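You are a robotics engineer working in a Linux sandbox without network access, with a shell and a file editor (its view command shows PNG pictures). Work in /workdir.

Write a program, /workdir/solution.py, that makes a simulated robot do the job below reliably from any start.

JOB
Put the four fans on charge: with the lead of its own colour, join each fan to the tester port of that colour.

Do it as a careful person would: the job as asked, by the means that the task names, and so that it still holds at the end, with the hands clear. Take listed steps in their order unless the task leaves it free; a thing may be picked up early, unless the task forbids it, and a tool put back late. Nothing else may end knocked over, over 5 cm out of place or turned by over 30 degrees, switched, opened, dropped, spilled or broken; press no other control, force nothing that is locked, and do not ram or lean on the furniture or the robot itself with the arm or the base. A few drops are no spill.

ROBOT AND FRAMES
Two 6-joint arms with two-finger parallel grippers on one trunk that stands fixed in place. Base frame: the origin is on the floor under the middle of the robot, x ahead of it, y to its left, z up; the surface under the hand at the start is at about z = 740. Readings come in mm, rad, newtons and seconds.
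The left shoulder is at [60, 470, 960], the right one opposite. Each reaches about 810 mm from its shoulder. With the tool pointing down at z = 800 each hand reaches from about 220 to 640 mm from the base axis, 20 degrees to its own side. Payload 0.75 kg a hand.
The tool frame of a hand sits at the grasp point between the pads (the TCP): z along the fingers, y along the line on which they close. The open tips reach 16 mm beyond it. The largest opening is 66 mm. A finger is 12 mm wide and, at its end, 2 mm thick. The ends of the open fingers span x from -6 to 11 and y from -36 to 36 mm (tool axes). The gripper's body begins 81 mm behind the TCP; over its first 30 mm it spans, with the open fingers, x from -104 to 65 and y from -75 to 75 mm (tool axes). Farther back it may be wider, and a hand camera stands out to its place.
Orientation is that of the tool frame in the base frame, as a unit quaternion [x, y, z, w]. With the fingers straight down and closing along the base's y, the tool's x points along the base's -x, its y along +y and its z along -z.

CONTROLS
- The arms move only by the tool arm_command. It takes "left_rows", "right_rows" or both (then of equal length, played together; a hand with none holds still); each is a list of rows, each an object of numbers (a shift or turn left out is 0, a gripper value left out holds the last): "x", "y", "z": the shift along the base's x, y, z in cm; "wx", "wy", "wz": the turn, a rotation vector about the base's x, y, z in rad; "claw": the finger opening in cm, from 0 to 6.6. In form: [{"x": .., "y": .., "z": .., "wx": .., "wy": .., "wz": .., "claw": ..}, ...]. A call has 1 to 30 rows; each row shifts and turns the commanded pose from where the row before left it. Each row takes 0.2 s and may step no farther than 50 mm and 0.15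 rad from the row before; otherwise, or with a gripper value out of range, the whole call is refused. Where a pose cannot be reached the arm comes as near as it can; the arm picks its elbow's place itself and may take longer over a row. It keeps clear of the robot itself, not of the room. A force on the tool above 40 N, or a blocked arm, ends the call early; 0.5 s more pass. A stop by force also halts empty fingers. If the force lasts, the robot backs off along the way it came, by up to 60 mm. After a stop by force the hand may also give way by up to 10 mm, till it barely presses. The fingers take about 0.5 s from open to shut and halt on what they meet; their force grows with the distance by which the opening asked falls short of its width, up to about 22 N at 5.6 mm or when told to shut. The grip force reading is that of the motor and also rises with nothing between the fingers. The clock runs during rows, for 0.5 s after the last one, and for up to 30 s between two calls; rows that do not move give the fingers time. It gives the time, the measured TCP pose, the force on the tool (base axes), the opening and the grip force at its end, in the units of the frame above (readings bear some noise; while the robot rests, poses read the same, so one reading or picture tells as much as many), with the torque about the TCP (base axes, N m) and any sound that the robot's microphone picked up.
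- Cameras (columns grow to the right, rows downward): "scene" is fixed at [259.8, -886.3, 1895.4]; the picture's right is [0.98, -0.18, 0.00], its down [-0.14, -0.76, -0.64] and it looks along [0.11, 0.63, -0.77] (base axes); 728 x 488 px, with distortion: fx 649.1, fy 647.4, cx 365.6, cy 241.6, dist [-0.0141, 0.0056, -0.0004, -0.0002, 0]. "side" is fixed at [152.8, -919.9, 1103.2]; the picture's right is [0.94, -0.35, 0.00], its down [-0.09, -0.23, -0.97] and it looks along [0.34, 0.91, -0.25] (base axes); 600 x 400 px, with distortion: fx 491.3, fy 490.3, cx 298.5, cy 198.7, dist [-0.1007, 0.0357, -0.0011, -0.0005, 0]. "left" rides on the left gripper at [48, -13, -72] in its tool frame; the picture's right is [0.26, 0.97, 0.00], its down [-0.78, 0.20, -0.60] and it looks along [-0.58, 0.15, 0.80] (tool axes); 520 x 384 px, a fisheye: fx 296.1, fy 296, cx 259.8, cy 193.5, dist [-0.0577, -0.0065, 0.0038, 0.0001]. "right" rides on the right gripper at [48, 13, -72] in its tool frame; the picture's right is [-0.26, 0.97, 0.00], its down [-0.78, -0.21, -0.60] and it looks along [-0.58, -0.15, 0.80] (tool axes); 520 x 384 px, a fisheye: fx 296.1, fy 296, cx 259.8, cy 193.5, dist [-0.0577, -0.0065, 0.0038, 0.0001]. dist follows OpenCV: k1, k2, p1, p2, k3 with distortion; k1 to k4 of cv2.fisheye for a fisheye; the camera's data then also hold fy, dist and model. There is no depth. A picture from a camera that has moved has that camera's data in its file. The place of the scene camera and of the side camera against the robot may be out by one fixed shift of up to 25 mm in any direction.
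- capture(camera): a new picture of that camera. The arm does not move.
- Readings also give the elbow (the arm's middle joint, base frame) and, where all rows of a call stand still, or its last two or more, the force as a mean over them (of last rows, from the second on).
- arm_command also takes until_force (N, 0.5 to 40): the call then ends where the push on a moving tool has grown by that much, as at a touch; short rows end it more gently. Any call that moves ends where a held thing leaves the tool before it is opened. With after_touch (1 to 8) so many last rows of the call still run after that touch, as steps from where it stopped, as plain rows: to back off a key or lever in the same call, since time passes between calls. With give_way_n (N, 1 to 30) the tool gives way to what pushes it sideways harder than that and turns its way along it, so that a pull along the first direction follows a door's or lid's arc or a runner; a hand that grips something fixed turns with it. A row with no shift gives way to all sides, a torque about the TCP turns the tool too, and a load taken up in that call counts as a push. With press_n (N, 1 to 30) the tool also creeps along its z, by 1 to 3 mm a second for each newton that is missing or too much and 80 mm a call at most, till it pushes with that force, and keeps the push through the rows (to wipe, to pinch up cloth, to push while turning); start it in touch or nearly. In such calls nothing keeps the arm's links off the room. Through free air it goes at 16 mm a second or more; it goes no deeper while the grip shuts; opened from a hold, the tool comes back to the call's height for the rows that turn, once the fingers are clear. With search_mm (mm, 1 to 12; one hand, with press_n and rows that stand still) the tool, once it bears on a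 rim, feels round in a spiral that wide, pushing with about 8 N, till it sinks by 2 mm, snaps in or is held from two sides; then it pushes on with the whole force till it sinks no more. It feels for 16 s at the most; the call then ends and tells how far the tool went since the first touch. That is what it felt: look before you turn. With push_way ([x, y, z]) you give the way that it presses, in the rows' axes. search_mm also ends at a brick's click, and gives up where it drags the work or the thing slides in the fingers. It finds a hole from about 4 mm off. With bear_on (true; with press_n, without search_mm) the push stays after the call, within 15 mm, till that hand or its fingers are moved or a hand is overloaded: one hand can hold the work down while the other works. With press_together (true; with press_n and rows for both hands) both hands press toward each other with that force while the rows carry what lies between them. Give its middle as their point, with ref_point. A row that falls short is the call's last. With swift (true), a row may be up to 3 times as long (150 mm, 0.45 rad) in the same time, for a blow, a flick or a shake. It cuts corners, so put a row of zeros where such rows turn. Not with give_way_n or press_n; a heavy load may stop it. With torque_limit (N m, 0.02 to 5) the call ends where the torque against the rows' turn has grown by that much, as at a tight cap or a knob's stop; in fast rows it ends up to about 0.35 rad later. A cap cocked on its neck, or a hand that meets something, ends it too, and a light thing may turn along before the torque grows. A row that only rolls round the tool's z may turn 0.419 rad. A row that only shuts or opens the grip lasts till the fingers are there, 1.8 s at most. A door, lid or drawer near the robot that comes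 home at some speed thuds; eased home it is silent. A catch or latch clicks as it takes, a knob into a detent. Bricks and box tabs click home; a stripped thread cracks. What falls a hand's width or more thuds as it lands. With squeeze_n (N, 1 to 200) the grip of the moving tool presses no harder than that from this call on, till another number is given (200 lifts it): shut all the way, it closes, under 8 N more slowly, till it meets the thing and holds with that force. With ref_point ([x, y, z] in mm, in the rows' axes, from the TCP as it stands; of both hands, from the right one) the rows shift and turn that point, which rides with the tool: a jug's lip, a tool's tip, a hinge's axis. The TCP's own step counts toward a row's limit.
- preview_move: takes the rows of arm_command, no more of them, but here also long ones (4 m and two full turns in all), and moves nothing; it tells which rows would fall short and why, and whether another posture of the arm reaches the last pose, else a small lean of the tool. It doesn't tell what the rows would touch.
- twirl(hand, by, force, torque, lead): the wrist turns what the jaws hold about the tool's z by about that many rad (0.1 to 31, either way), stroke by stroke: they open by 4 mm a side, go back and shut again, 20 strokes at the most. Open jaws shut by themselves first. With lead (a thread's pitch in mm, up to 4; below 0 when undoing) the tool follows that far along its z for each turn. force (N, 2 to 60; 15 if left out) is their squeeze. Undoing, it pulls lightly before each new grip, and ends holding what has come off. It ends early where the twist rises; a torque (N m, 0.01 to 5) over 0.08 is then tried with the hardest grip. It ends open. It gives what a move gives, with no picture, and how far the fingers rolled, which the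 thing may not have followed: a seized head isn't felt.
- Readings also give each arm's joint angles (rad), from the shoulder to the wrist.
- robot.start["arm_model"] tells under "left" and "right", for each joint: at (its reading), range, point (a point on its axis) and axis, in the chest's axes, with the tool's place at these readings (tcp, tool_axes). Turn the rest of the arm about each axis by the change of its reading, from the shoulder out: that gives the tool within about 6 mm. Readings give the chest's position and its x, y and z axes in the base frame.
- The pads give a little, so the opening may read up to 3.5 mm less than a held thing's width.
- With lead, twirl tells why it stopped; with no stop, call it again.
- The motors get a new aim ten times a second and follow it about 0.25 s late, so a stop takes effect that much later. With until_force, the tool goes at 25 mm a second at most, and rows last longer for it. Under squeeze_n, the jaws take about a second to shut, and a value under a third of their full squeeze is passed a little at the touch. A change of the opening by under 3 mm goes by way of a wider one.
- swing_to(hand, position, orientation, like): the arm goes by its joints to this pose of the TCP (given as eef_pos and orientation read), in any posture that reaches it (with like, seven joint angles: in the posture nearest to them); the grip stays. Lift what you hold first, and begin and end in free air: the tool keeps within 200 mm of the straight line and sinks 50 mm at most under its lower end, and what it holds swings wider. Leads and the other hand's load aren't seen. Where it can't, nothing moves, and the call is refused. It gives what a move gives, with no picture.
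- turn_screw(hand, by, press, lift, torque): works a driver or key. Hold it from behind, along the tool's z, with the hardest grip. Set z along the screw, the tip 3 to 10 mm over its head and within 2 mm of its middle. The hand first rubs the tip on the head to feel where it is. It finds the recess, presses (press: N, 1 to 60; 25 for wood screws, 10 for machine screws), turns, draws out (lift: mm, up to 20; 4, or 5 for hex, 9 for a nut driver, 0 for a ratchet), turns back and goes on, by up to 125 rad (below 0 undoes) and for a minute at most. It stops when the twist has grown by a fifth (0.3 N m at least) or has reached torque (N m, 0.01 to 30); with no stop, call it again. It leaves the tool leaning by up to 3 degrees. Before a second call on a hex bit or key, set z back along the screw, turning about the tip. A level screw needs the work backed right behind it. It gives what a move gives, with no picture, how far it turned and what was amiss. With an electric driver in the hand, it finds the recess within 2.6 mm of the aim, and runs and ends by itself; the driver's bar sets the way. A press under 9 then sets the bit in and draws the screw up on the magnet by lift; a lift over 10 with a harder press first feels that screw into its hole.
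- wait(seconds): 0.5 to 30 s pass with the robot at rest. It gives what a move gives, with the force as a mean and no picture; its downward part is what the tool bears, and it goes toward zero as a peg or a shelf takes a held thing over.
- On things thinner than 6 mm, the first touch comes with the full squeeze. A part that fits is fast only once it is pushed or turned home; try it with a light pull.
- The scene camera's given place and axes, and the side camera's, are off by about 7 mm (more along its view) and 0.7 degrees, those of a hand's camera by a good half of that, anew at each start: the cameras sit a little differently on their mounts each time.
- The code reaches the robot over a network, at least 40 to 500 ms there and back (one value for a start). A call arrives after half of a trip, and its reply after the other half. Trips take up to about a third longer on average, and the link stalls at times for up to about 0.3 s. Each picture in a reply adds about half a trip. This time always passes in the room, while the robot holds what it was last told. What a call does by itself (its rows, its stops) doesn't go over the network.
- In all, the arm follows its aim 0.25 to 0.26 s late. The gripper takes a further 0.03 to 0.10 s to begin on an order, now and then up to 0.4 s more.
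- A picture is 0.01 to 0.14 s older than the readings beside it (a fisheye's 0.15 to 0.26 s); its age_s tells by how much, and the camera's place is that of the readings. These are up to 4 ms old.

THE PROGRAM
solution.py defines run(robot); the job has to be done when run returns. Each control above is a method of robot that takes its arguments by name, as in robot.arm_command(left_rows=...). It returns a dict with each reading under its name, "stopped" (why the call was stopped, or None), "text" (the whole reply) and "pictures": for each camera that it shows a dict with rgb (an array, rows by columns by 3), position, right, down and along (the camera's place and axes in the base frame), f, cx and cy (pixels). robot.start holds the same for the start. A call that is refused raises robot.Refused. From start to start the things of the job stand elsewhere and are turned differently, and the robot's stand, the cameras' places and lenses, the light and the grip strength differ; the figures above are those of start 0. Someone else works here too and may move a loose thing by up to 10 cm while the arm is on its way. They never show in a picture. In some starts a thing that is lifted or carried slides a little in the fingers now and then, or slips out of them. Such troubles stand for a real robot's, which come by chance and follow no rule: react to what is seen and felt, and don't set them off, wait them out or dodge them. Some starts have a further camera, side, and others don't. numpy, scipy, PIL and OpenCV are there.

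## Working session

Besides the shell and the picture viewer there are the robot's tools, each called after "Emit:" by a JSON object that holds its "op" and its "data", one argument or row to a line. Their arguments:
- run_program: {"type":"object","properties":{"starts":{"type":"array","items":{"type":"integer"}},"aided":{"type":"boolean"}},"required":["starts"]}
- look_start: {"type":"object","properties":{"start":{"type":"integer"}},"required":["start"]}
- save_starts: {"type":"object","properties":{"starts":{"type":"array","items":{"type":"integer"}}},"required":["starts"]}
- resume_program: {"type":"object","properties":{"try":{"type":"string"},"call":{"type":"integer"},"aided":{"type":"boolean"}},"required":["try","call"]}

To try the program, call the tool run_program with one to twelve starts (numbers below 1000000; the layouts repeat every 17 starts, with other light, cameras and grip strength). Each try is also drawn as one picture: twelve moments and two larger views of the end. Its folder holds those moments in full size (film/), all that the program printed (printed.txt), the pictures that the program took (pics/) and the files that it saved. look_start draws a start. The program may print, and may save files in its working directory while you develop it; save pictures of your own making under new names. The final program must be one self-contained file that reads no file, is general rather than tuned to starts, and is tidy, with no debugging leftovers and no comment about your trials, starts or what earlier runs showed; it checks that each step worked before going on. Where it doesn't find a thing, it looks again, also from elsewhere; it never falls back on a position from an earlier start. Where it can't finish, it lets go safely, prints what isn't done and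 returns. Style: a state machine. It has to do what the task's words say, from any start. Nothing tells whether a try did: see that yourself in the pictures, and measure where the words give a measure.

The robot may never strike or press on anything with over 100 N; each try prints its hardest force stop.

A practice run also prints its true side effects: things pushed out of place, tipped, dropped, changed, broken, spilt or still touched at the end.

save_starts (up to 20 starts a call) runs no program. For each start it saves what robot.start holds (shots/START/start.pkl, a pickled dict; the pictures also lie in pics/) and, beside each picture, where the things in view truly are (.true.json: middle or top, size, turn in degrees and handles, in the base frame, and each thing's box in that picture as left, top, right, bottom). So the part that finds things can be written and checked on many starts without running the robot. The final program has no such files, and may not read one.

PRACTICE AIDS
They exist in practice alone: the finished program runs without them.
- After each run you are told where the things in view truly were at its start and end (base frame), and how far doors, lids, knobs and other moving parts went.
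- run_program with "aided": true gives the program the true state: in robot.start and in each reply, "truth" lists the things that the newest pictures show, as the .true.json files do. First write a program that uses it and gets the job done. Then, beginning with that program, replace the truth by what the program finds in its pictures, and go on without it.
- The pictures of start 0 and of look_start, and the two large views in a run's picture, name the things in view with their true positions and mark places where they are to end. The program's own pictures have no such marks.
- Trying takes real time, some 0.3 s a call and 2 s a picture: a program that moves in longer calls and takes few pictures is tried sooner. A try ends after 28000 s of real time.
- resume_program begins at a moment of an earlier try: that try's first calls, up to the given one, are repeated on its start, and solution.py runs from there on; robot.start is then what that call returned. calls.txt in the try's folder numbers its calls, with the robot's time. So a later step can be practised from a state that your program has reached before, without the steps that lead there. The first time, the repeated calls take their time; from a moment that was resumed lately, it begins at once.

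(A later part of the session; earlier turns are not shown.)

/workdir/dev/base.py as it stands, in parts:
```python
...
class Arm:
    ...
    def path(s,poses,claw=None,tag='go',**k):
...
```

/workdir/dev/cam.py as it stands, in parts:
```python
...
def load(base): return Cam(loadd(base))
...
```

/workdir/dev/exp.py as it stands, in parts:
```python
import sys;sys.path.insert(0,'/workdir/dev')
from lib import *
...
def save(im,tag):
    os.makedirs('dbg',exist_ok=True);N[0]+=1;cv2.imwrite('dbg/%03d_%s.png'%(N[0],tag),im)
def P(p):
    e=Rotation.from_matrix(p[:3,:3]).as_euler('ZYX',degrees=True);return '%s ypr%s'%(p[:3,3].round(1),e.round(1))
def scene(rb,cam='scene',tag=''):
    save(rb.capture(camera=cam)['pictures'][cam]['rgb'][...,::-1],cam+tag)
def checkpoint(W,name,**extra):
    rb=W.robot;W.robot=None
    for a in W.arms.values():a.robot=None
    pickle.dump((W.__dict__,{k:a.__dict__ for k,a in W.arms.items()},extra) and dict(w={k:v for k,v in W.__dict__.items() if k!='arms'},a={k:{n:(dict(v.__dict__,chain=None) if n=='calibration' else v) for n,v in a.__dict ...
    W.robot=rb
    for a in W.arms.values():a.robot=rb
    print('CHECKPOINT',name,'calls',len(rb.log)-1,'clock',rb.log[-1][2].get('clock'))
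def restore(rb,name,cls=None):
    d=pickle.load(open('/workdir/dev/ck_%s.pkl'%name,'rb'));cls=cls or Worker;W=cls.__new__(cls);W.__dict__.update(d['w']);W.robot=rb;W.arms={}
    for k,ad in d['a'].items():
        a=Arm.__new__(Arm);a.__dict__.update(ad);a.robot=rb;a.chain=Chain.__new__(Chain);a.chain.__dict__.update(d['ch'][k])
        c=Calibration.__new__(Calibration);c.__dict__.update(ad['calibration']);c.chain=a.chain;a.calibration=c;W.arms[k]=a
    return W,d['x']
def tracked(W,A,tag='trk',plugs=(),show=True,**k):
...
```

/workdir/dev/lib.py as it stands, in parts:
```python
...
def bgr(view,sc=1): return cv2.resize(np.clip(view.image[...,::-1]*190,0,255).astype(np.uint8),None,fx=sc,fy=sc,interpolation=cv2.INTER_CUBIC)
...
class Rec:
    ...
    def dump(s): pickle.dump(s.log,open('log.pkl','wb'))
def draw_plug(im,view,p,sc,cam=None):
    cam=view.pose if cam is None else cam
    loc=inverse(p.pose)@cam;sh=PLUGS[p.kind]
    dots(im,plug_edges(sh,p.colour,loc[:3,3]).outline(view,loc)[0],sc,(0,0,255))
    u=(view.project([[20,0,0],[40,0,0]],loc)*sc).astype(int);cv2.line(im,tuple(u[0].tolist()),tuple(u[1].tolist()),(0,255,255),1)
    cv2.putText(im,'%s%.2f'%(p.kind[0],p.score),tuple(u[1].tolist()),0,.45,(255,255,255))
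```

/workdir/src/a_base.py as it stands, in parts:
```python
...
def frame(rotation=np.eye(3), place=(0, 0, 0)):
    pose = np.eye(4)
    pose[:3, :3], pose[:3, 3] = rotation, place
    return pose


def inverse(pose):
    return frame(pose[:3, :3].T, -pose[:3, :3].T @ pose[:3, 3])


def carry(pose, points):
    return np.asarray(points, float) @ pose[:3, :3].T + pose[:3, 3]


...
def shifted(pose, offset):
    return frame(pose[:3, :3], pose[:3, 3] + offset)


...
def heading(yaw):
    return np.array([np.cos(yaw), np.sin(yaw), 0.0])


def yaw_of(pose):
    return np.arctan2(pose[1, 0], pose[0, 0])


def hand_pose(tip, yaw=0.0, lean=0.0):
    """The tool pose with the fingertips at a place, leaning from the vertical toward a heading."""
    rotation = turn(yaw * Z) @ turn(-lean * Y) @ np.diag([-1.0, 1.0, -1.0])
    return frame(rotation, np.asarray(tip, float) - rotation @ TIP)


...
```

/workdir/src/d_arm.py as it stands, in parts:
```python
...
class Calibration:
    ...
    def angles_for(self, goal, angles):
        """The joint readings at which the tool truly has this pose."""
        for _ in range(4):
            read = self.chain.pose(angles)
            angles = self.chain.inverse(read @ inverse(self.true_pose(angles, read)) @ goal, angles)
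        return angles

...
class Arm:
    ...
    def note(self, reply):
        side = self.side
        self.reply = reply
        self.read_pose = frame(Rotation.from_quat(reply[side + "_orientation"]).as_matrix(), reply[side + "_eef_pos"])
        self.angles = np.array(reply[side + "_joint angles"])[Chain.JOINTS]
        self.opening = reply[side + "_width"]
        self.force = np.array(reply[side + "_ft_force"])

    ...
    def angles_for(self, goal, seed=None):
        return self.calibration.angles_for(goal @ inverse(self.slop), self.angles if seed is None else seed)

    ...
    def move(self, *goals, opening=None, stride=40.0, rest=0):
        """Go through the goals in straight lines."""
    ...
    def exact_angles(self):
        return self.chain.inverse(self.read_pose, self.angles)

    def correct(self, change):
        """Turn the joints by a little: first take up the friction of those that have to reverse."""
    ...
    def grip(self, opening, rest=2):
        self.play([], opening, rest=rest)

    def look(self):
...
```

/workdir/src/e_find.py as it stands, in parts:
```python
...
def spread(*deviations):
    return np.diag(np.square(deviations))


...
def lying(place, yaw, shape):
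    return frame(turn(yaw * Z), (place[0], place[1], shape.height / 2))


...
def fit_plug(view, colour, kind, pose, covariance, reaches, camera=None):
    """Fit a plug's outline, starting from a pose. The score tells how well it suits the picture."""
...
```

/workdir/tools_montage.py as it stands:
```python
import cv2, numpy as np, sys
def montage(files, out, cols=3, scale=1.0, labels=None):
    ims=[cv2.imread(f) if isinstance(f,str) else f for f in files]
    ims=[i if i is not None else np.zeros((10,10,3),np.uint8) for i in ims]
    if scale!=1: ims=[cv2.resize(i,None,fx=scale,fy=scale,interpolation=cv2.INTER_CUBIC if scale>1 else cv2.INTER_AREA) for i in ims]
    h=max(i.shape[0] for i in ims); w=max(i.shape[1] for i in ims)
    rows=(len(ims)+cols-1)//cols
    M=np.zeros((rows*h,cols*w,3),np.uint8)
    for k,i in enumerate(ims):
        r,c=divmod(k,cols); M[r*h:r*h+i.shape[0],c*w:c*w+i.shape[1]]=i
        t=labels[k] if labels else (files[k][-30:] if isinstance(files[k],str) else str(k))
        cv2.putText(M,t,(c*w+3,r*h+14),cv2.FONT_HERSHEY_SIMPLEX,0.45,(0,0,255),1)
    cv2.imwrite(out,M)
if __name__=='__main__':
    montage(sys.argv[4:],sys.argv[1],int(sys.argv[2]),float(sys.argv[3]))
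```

View /workdir/v/m.png

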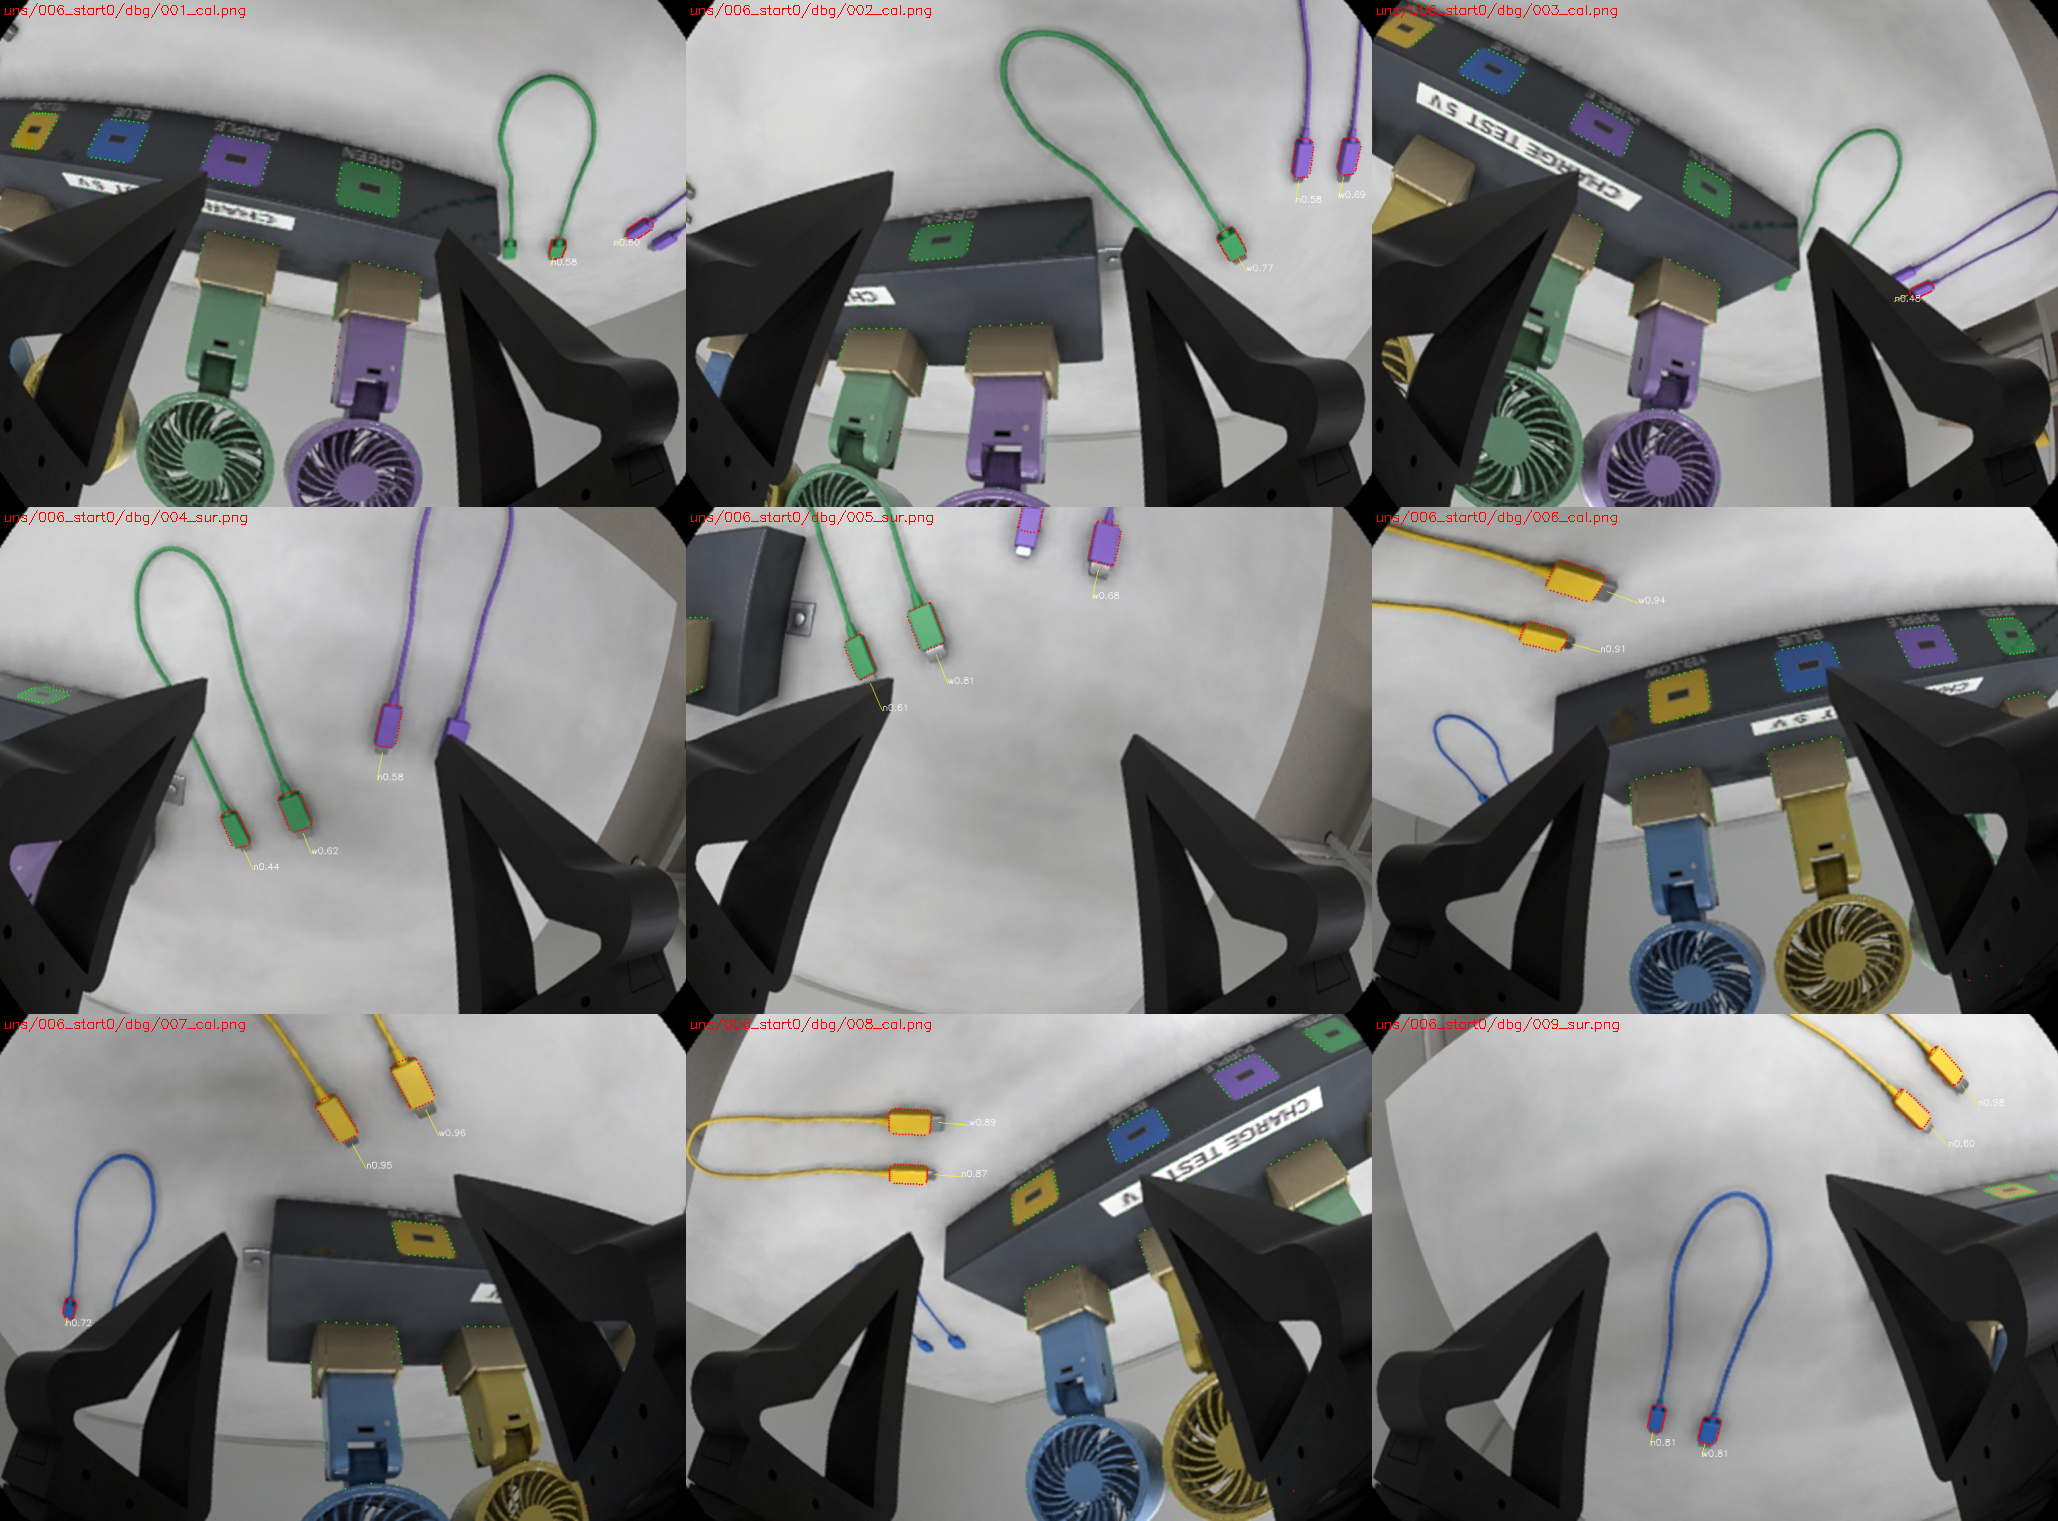

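```bash
cd /workdir && cat >> dev/exp.py <<'E'
def grasp(W,A,colour,kind,place,yaw,lean=LEAN,fwd=0.):
    sh=PLUGS[kind];pose=lying(place,yaw,sh);A.slop=np.eye(4)
    def tp(pose,z,back=0):return hand_pose(np.r_[pose[:2,3],z]+(fwd-back)*heading(yaw_of(pose)),yaw_of(pose),lean)
    A.move(tp(pose,110,10),tp(pose,35,5),opening=34,rest=1)
    v=A.look();p=fit_plug(v,colour,kind,pose,spread(4,4,2,.02,.02,.1),(10,6,3));im=bgr(v,2);draw_plug(im,v,p,2);save(im,'hover');print('hover',P(p.pose),p.score)
    pose=p.pose;z0=pose[2,3]-sh.height/2
    A.move(tp(pose,10+z0));print(' at10',A.tip,A.force)
    g=tp(pose,z0-1);A.move(g);print(' down',A.tip,carry(g,TIP),A.force)
    v=A.look();p=fit_plug(v,colour,kind,pose,spread(2,2,2,.02,.02,.1),(6,3));im=bgr(v,2);draw_plug(im,v,p,2);save(im,'down');print('down',P(p.pose),p.score)
    A.grip(0,rest=3);print(' shut',A.opening,A.reply[A.side+'_finger_force'],A.tip,A.force)
    A.held=inverse(A.pose)@p.pose;A.what=(colour,kind)
    held(W,A,'shut')
    A.move(shifted(A.pose,(0,0,40)),rest=1);held(W,A,'lifted')
def held(W,A,tag,v=None):
    v=v or A.look();colour,kind=A.what;R=hand_pose((0,0,0),0,LEAN)
    p=fit_plug(v,colour,kind,R@A.held,spread(2,1,2,.04,.08,.04),(6,3),camera=R@A.mount)
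    im=getattr(v,'im',None);im=bgr(v,2) if im is None else im;draw_plug(im,v,p,2,R@A.mount);save(im,tag)
    A.held=inverse(R)@p.pose;print(tag,'held',P(p.pose),round(p.score,2),'w',A.opening,'F',A.force);return v
def socket(W,colour,kind):
    return np.array([0,PORT_YS[W.port_colours.index(colour)],PORT_Z] if kind=='wide' else [HANDLE_XS[0],FAN_YS[W.fan_colours.index(colour)],SOCKET_Z])
def nose(A): return carry(A.held,(14+PLUGS[A.what[1]].shell,0,0))
def goal_at(W,A,off):
    sh=PLUGS[A.what[1]];return frame(place=socket(W,*A.what)+off-(14+sh.shell)*X)@inverse(A.held)
def err(W,A): return carry(A.pose,nose(A))-socket(W,*A.what)
def rep(W,A,tag): print(tag,'nose',err(W,A),P(A.pose@A.held).split('ypr')[1],'F',A.force,'w',A.opening,A.reply['stopped'])
E
cat > solution.py <<'E'
import sys;sys.path.insert(0,'/workdir/dev')
from exp import *
def run(robot):
  rb=Rec(robot)
  try:
    W,_=restore(rb,'a');A=W.arms['right']
    grasp(W,A,'blue','wide',(168.7,-394.2),np.radians(-27));scene(rb)
    A.move(hand_pose((-20,-330,50),0,LEAN),rest=1);scene(rb);held(W,A,'via')
    A.move(goal_at(W,A,(-60,-100,25)),goal_at(W,A,(-30,0,5)),rest=1);scene(rb);scene(rb,'side')
    held(W,A,'at30',tracked(W,A,show=False));rep(W,A,'at30')
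    A.move(goal_at(W,A,(-12,0,0)),rest=1);held(W,A,'at12',tracked(W,A,show=False));rep(W,A,'at12')
    g=goal_at(W,A,(-3,0,0));A.move(g);rep(W,A,'at3')
    for i in range(5):
        A.correct(A.angles_for(g)-A.exact_angles());rep(W,A,'corr')
    held(W,A,'at3',tracked(W,A,show=False));rep(W,A,'at3')
    checkpoint(W,'b')
  finally: rb.dump()
E
```

```text
(no output)
```

Emit:
{"op": "resume_program", "data": {
  "try": "006_start0",
  "call": 38,
  "aided": true
}}

```text
start 0: the program ran to its end; ended at 68 s after 26 calls; force stops 0; side effects: ct lead blue usb is still touched; picture: runs/007_start0/film.png
truly, at the start (base frame, mm): purple lead middle [317.0, 387.0, 742.0]; purple wide plug middle [434.0, 418.0, 744.0], turned -86.0 degrees; purple narrow plug middle [436.0, 370.0, 744.0], turned -86.0 degrees; green lead middle [428.0, 239.0, 742.0]; green wide plug middle [514.0, 325.0, 744.0], turned -56.0 degrees; green narrow plug middle [540.0, 285.0, 744.0], turned -56.0 degrees; yellow lead middle [291.0, -243.0, 742.0]; yellow wide plug middle [370.0, -151.0, 744.0], turned -52.0 degrees; yellow narrow plug middle [399.0, -190.0, 744.0], turned -52.0 degrees; blue lead middle [513.0, -358.0, 742.0]; blue wide plug middle [629.0, -392.0, 744.0], turned -118.0 degrees; blue narrow plug middle [606.0, -434.0, 744.0], turned -118.0 degrees; hand fan middle [555.0, 159.0, 898.0], turned -90.0 degrees; hand fan middle [555.0, 53.0, 898.0], turned -90.0 degrees; hand fan middle [555.0, -159.0, 898.0], turned -90.0 degrees; hand fan middle [555.0, -53.0, 898.0], turned -90.0 degrees
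truly, at the end (base frame, mm): purple lead middle [317.0, 387.0, 742.0]; purple wide plug middle [434.0, 418.0, 744.0], turned -86.0 degrees; purple narrow plug middle [436.0, 370.0, 744.0], turned -86.0 degrees; green lead middle [428.0, 239.0, 742.0]; green wide plug middle [514.0, 325.0, 744.0], turned -56.0 degrees; green narrow plug middle [540.0, 285.0, 744.0], turned -56.0 degrees; yellow lead middle [291.0, -243.0, 742.0]; yellow wide plug middle [370.0, -151.0, 744.0], turned -52.0 degrees; yellow narrow plug middle [399.0, -190.0, 744.0], turned -52.0 degrees; blue lead middle [349.0, -167.0, 749.0]; blue wide plug middle [435.0, -40.0, 771.0], turned -89.0 degrees; blue narrow plug middle [454.0, -309.0, 744.0], turned -131.0 degrees; hand fan middle [555.0, -53.0, 898.0], turned -90.0 degrees; hand fan middle [555.0, 53.0, 898.0], turned -90.0 degrees; hand fan middle [555.0, -159.0, 898.0], turned -90.0 degrees; hand fan middle [555.0, 159.0, 898.0], turned -90.0 degrees
hover [ 169.1 -396.2    1.7] ypr[-27.6  -0.6  -0.7] 0.976685343325507
 at10 [ 167.47 -395.2     3.69] [-5.5 -1.8  2.6]
 down [ 170.85 -395.31    0.27] [ 169.08 -396.21   -3.76] [-4.4 -1.6  4.4]
down [ 169.4 -396.7    2.2] ypr[-27.2  -1.3  -0.4] 0.8405426238178036
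 shut 15.1 21.7 [ 172.36 -397.66    0.28] [-5.8 -2.1  5.1]
shut held [-3.  -0.5  3.2] ypr[-2.  -1.3 -1. ] 0.7 w 15.1 F [-5.8 -2.1  5.1]
lifted held [-2.7 -0.6  3. ] ypr[-2.4 -1.6 -1.3] 0.76 w 15.0 F [ 3.7  0.8 -2.9]
via held [-2.3 -0.6  3. ] ypr[-2.5 -1.2 -0.9] 0.8 w 15.1 F [ 5.   2.2 -2.6]
trk track True 70 72 [0.22 0.15 0.15] [ 0.02  0.   -0.04]
at30 held [-2.4 -0.6  3.1] ypr[-2.5 -1.8 -1.5] 0.82 w 15.1 F [-2.9 -5.1  1.2]
at30 nose [-33.11  -7.12  -1.45] [-0.1 -1.  -1.1] F [-2.9 -5.1  1.2] w 15.1 None
trk track True 79 87 [-0.3   0.06  0.47] [ 0.   -0.06  0.05]
at12 held [-2.9 -0.5  3.4] ypr[-2.1 -1.4 -1.2] 0.82 w 15.0 F [-2.6 -5.7  0.5]
at12 nose [-13.39  -1.03  -2.74] [ 0.5  0.5 -0.1] F [-2.6 -5.7  0.5] w 15.0 None
at3 nose [-4.4   0.02 -0.28] [0.1 0.1 0.1] F [-3.8 -4.2  1. ] w 15.0 None
corr nose [-3.43  0.48  0.95] [ 0.1 -0.1 -0.2] F [-4.4 -4.8  1.4] w 15.0 None
corr nose [-3.26  0.66  0.63] [-0.1  0.   0.3] F [0.8 2.6 1.2] w 15.0 None
corr nose [-3.54 -2.53 -2.31] [-0.3  0.3 -0.8] F [-2.4 -3.4  0.9] w 15.0 None
corr nose [-2.76 -1.19 -2.12] [-0.3  0.1 -0.1] F [ 3.6  5.3 -2.5] w 15.0 None
corr nose [-3.59  0.45 -1.61] [0.1 0.2 0.1] F [ 3.6  4.3 -3.7] w 15.0 None
trk track True 82 91 [-0.34 -0.27 -0.71] [-0.07  0.11 -0.11]
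at3 held [-3.3 -0.2  3.6] ypr[-1.1 -1.3 -0.7] 0.78 w 15.0 F [ 3.6  4.3 -3.7]
at3 nose [-4.42  0.48 -2.28] [0.9 0.4 0.6] F [ 3.6  4.3 -3.7] w 15.0 None
CHECKPOINT b calls 26 clock None
```

```bash
cd /workdir && ls runs/007_start0/dbg; tail -3 runs/007_start0/calls.txt; python3 tools_montage.py v/m.png 3 0.66 $(ls runs/007_start0/dbg/*.png | head -12)
```

```text
001_hover.png
002_down.png
003_shut.png
004_lifted.png
005_scene.png
006_scene.png
007_via.png
008_scene.png
009_side.png
010_at30.png
011_at12.png
012_at3.png
62 66.8 s arm_command
63 67.6 s arm_command
64 67.7 s capture
```

View /workdir/v/m.png

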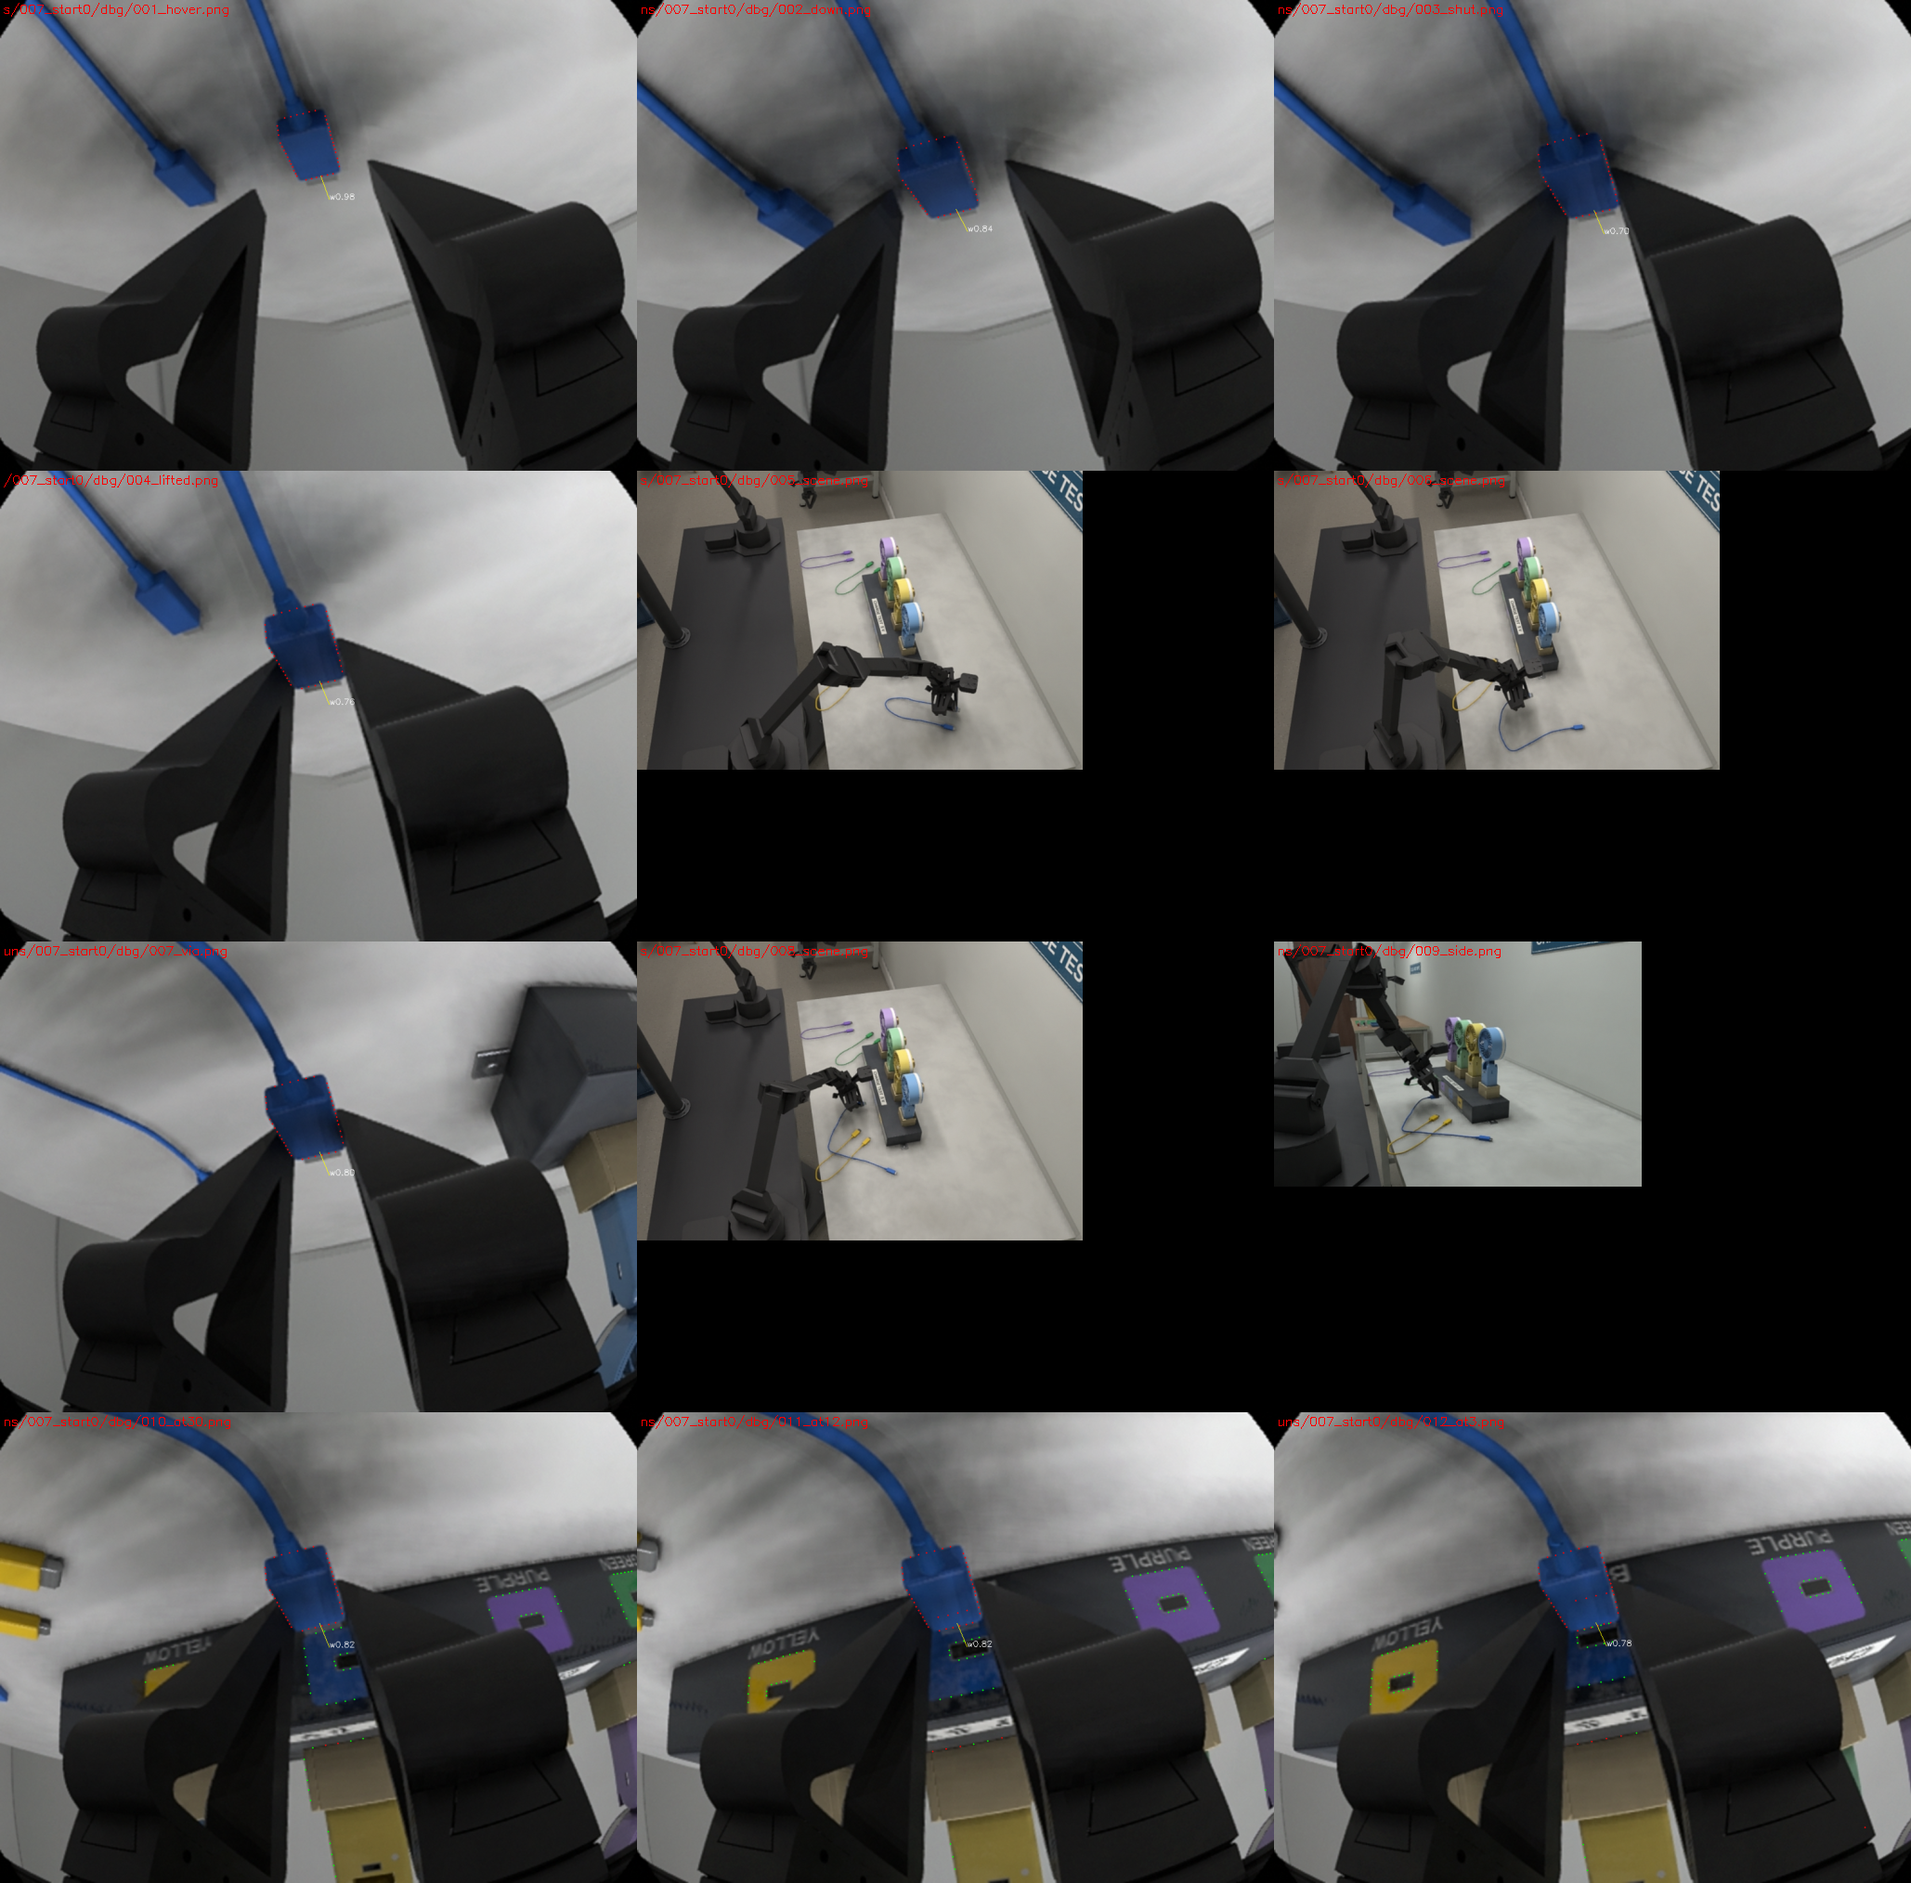

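```bash
cd /workdir && python3 - <<'E'
import sys;sys.path.insert(0,'dev')
from exp import *
LG=pickle.load(open('runs/007_start0/log.pkl','rb'))
print(LG[0][2].keys());print(LG[-1][2].keys());print(LG[-2][2]['text'])
for i,(n,k,r) in enumerate(LG):
    t=[t for t in r.get('truth',{}).get('things',[]) if t['name']=='blue wide plug'] if isinstance(r.get('truth'),dict) else [t for t in r.get('truth',[]) if t['name']=='blue wide plug']
    if n=='capture':print(i,n,k,[(x['centre'],x['yaw'],x['tilt'],x['foot_top_z']) for x in t])
E
cat > solution.py <<'E'
import sys;sys.path.insert(0,'/workdir/dev')
from exp import *
def tr(rb,name):
    return [(x['centre'],x['yaw'],x['tilt']) for x in rb.log[-1][2].get('truth',[]) if x['name']==name]
def run(robot):
  rb=Rec(robot)
  try:
    W,_=restore(rb,'b');A=W.arms['right'];L=W.arms['left']
    L.move(hand_pose((-25,110,35),np.radians(-80),np.radians(35)),rest=1);save(bgr(L.look(),2),'L');print(tr(rb,'blue wide plug'))
    way=(A.read_pose@inverse(A.pose))[:3,0]
    A.note(rb.arm_command(right_rows=[{'x':0}]*10,press_n=12,search_mm=4,push_way=way.tolist()));print(A.reply['text']);rep(W,A,'search')
    held(W,A,'in',tracked(W,A,show=False));rep(W,A,'in');save(bgr(L.look(),2),'L');print(tr(rb,'blue wide plug'))
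  finally: rb.dump()
E
```

```text
dict_keys(['stopped', 'text', 'clock', 'left_eef_pos', 'left_orientation', 'left_ft_force', 'left_wrist_torque', 'left_width', 'left_finger_force', 'left_joint angles', 'left_elbow', 'right_eef_pos', 'right_orientation', 'right_ft_force', 'right_wrist_torque', 'right_width', 'right_finger_force', 'right_joint angles', 'right_elbow', "right joints allow a turn about the tool's z of", 'chest position', 'chest axes', 'truth', 'pictures', 'arm_model'])
dict_keys(['stopped', 'text', 'taken', 'truth', 'pictures'])
clock: 67.6
left_eef_pos: [302.9, 420.8, 1028.2]
left_orientation: [-0.02, 1.0, 0.009, 0.02]
left_ft_force: [1.6, 0.6, 0.3]
left_wrist_torque: [-0.06, -0.01, -0.04]
left_width: 66.2
left_finger_force: 0.1
left_joint angles: [0.222, -0.384, 0.0, 2.063, -0.028, 1.429, 0.265]
left_elbow: [5.5, 484.3, 1257.5]
right_eef_pos: [443.3, -48.9, 783.7]
right_orientation: [-0.015, 0.968, 0.005, 0.249]
right_ft_force: [3.6, 4.3, -3.7]
right_wrist_torque: [-0.1, 0.02, -0.07]
right_width: 15.0
right_finger_force: 21.7
right_joint angles: [0.969, 0.805, 0.0, 1.356, -0.595, 0.761, 1.33]
right_elbow: [209.9, -256.2, 1126.1]
right joints allow a turn about the tool's z of: [1.745, -4.363]
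chest position: [-0.0, 0.1, 959.9]
chest axes: [[1.0, 0.0, 0.0], [0.0, 1.0, 0.0], [0.0, 0.0, 1.0]]
2 capture {'camera': 'right'} [([629.0, -392.0, 744.0], -118.0, 90, [740.0, 749.0])]
5 capture {'camera': 'right'} [([629.0, -392.0, 744.0], -118.0, 90, [740.0, 749.0])]
7 capture {'camera': 'right'} [([630.0, -393.0, 745.0], -119.0, 91, [740.0, 750.0])]
9 capture {'camera': 'right'} [([629.0, -392.0, 779.0], -119.0, 91, [774.0, 784.0])]
10 capture {'camera': 'scene'} [([629.0, -392.0, 779.0], -119.0, 91, [774.0, 784.0])]
12 capture {'camera': 'scene'} [([442.0, -326.0, 801.0], -92.0, 92, [796.0, 806.0])]
13 capture {'camera': 'right'} [([442.0, -326.0, 801.0], -91.0, 92, [796.0, 806.0])]
15 capture {'camera': 'scene'} [([404.0, -48.0, 771.0], -89.0, 90, [766.0, 775.0])]
16 capture {'camera': 'side'} [([404.0, -48.0, 771.0], -89.0, 90, [766.0, 775.0])]
17 capture {'camera': 'right'} [([404.0, -48.0, 771.0], -89.0, 90, [766.0, 775.0])]
19 capture {'camera': 'right'} [([424.0, -43.0, 770.0], -89.0, 89, [765.0, 775.0])]
26 capture {'camera': 'right'} [([435.0, -41.0, 771.0], -89.0, 89, [766.0, 776.0])]
```

Emit:
{"op": "resume_program", "data": {
  "try": "007_start0",
  "call": 64,
  "aided": true
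}}

```text
start 0: the program ran to its end; ended at 89 s after 5 calls; force stops 1, the hardest at 40 N; side effects: ct lead blue usb is still touched; picture: runs/008_start0/film.png
truly, at the start (base frame, mm): purple lead middle [317.0, 387.0, 742.0]; purple wide plug middle [434.0, 418.0, 744.0], turned -86.0 degrees; purple narrow plug middle [436.0, 370.0, 744.0], turned -86.0 degrees; green lead middle [428.0, 239.0, 742.0]; green wide plug middle [514.0, 325.0, 744.0], turned -56.0 degrees; green narrow plug middle [540.0, 285.0, 744.0], turned -56.0 degrees; yellow lead middle [291.0, -243.0, 742.0]; yellow wide plug middle [370.0, -151.0, 744.0], turned -52.0 degrees; yellow narrow plug middle [399.0, -190.0, 744.0], turned -52.0 degrees; blue lead middle [513.0, -358.0, 742.0]; blue wide plug middle [629.0, -392.0, 744.0], turned -118.0 degrees; blue narrow plug middle [606.0, -434.0, 744.0], turned -118.0 degrees; hand fan middle [555.0, 159.0, 898.0], turned -90.0 degrees; hand fan middle [555.0, 53.0, 898.0], turned -90.0 degrees; hand fan middle [555.0, -159.0, 898.0], turned -90.0 degrees; hand fan middle [555.0, -53.0, 898.0], turned -90.0 degrees
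truly, at the end (base frame, mm): purple lead middle [317.0, 387.0, 742.0]; purple wide plug middle [434.0, 418.0, 744.0], turned -86.0 degrees; purple narrow plug middle [436.0, 370.0, 744.0], turned -86.0 degrees; green lead middle [428.0, 239.0, 742.0]; green wide plug middle [514.0, 325.0, 744.0], turned -56.0 degrees; green narrow plug middle [540.0, 285.0, 744.0], turned -56.0 degrees; yellow lead middle [291.0, -243.0, 742.0]; yellow wide plug middle [370.0, -151.0, 744.0], turned -52.0 degrees; yellow narrow plug middle [399.0, -190.0, 744.0], turned -52.0 degrees; blue lead middle [352.0, -165.0, 754.0]; blue wide plug middle [440.0, -40.0, 776.0], turned -87.0 degrees; blue narrow plug middle [454.0, -309.0, 744.0], turned -132.0 degrees; hand fan middle [555.0, -53.0, 898.0], turned -90.0 degrees; hand fan middle [555.0, 159.0, 898.0], turned -90.0 degrees; hand fan middle [555.0, 53.0, 898.0], turned -90.0 degrees; hand fan middle [555.0, -159.0, 898.0], turned -90.0 degrees
[([434.0, -40.0, 772.0], -89.0, 89)]
clock: 88.8
left_eef_pos: [415.5, 120.5, 788.0]
left_orientation: [0.593, 0.756, -0.195, 0.197]
left_ft_force: [0.1, 0.2, 0.9]
left_mean force: [0.03, -0.09, 0.25]
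left_wrist_torque: [-0.03, 0.03, -0.06]
left_width: 61.5
left_finger_force: 0.0
left_joint angles: [0.62, 0.588, 0.0, 1.805, 0.899, 0.524, -1.456]
left_elbow: [238.8, 344.0, 1178.0]
right_eef_pos: [450.6, -47.2, 787.7]
right_orientation: [-0.026, 0.972, 0.0, 0.233]
right_ft_force: [-14.1, -4.2, -0.3]
right_mean force: [-11.95, -3.13, 0.29]
right_wrist_torque: [-0.14, 0.17, -0.02]
right_width: 15.0
right_finger_force: 22.1
right_joint angles: [0.951, 0.82, 0.0, 1.295, -0.525, 0.803, 1.223]
right_elbow: [210.2, -259.2, 1120.1]
right joints allow a turn about the tool's z of: [1.745, -4.189]
the right tool went since the first touch: [3.2, -0.2, 0.1]
chest position: [-0.3, -0.0, 959.9]
chest axes: [[1.0, 0.0, 0.0003], [0.0, 1.0, 0.0001], [-0.0003, -0.0001, 1.0]]
stops so far: 1, the hardest at 40 N
search nose [3.05 1.9  1.21] [ 1.9  2.1 -0.4] F [-14.1  -4.2  -0.3] w 15.0 None
trk track True 96 113 [0.34 0.41 0.93] [ 0.08 -0.13  0.06]
in held [-5.  -0.3  4.1] ypr[0.9 9.4 0.5] 0.71 w 15.0 F [-14.1  -4.2  -0.3]
in nose [ 1.29  3.09 -1.09] [ 4.1 12.6  1. ] F [-14.1  -4.2  -0.3] w 15.0 None
[([440.0, -40.0, 776.0], -87.0, 76)]
```

```bash
cd /workdir && cat runs/008_start0/calls.txt | tail -6; python3 - <<'E'
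import sys;sys.path.insert(0,'dev')
from exp import *
LG=pickle.load(open('runs/008_start0/log.pkl','rb'))
print(LG[1][2]['text'][:200],LG[1][2]['stopped'],LG[1][2]['left_ft_force'])
E
python3 tools_montage.py v/m.png 2 1 $(ls runs/008_start0/dbg/*.png | head -12)
```

```text
64 67.7 s capture
65 71.0 s arm_command
66 71.1 s capture
67 88.8 s arm_command
68 88.9 s capture
69 89.1 s capture
clock: 71.0
left_eef_pos: [414.6, 119.8, 788.1]
left_orientation: [0.592, 0.757, -0.196, 0.196]
left_ft_force: [-6.0, 2.9, 6.7]
left_wrist_torque: [0.29, -0.47, 0.45]
left_width: 64.6
left_finger_forc stopped in row 13 (left hand): the force on the tool passed its limit at 40 N (the readings are from after the stop); the commanded pose is now the measured one [-6.0, 2.9, 6.7]
```

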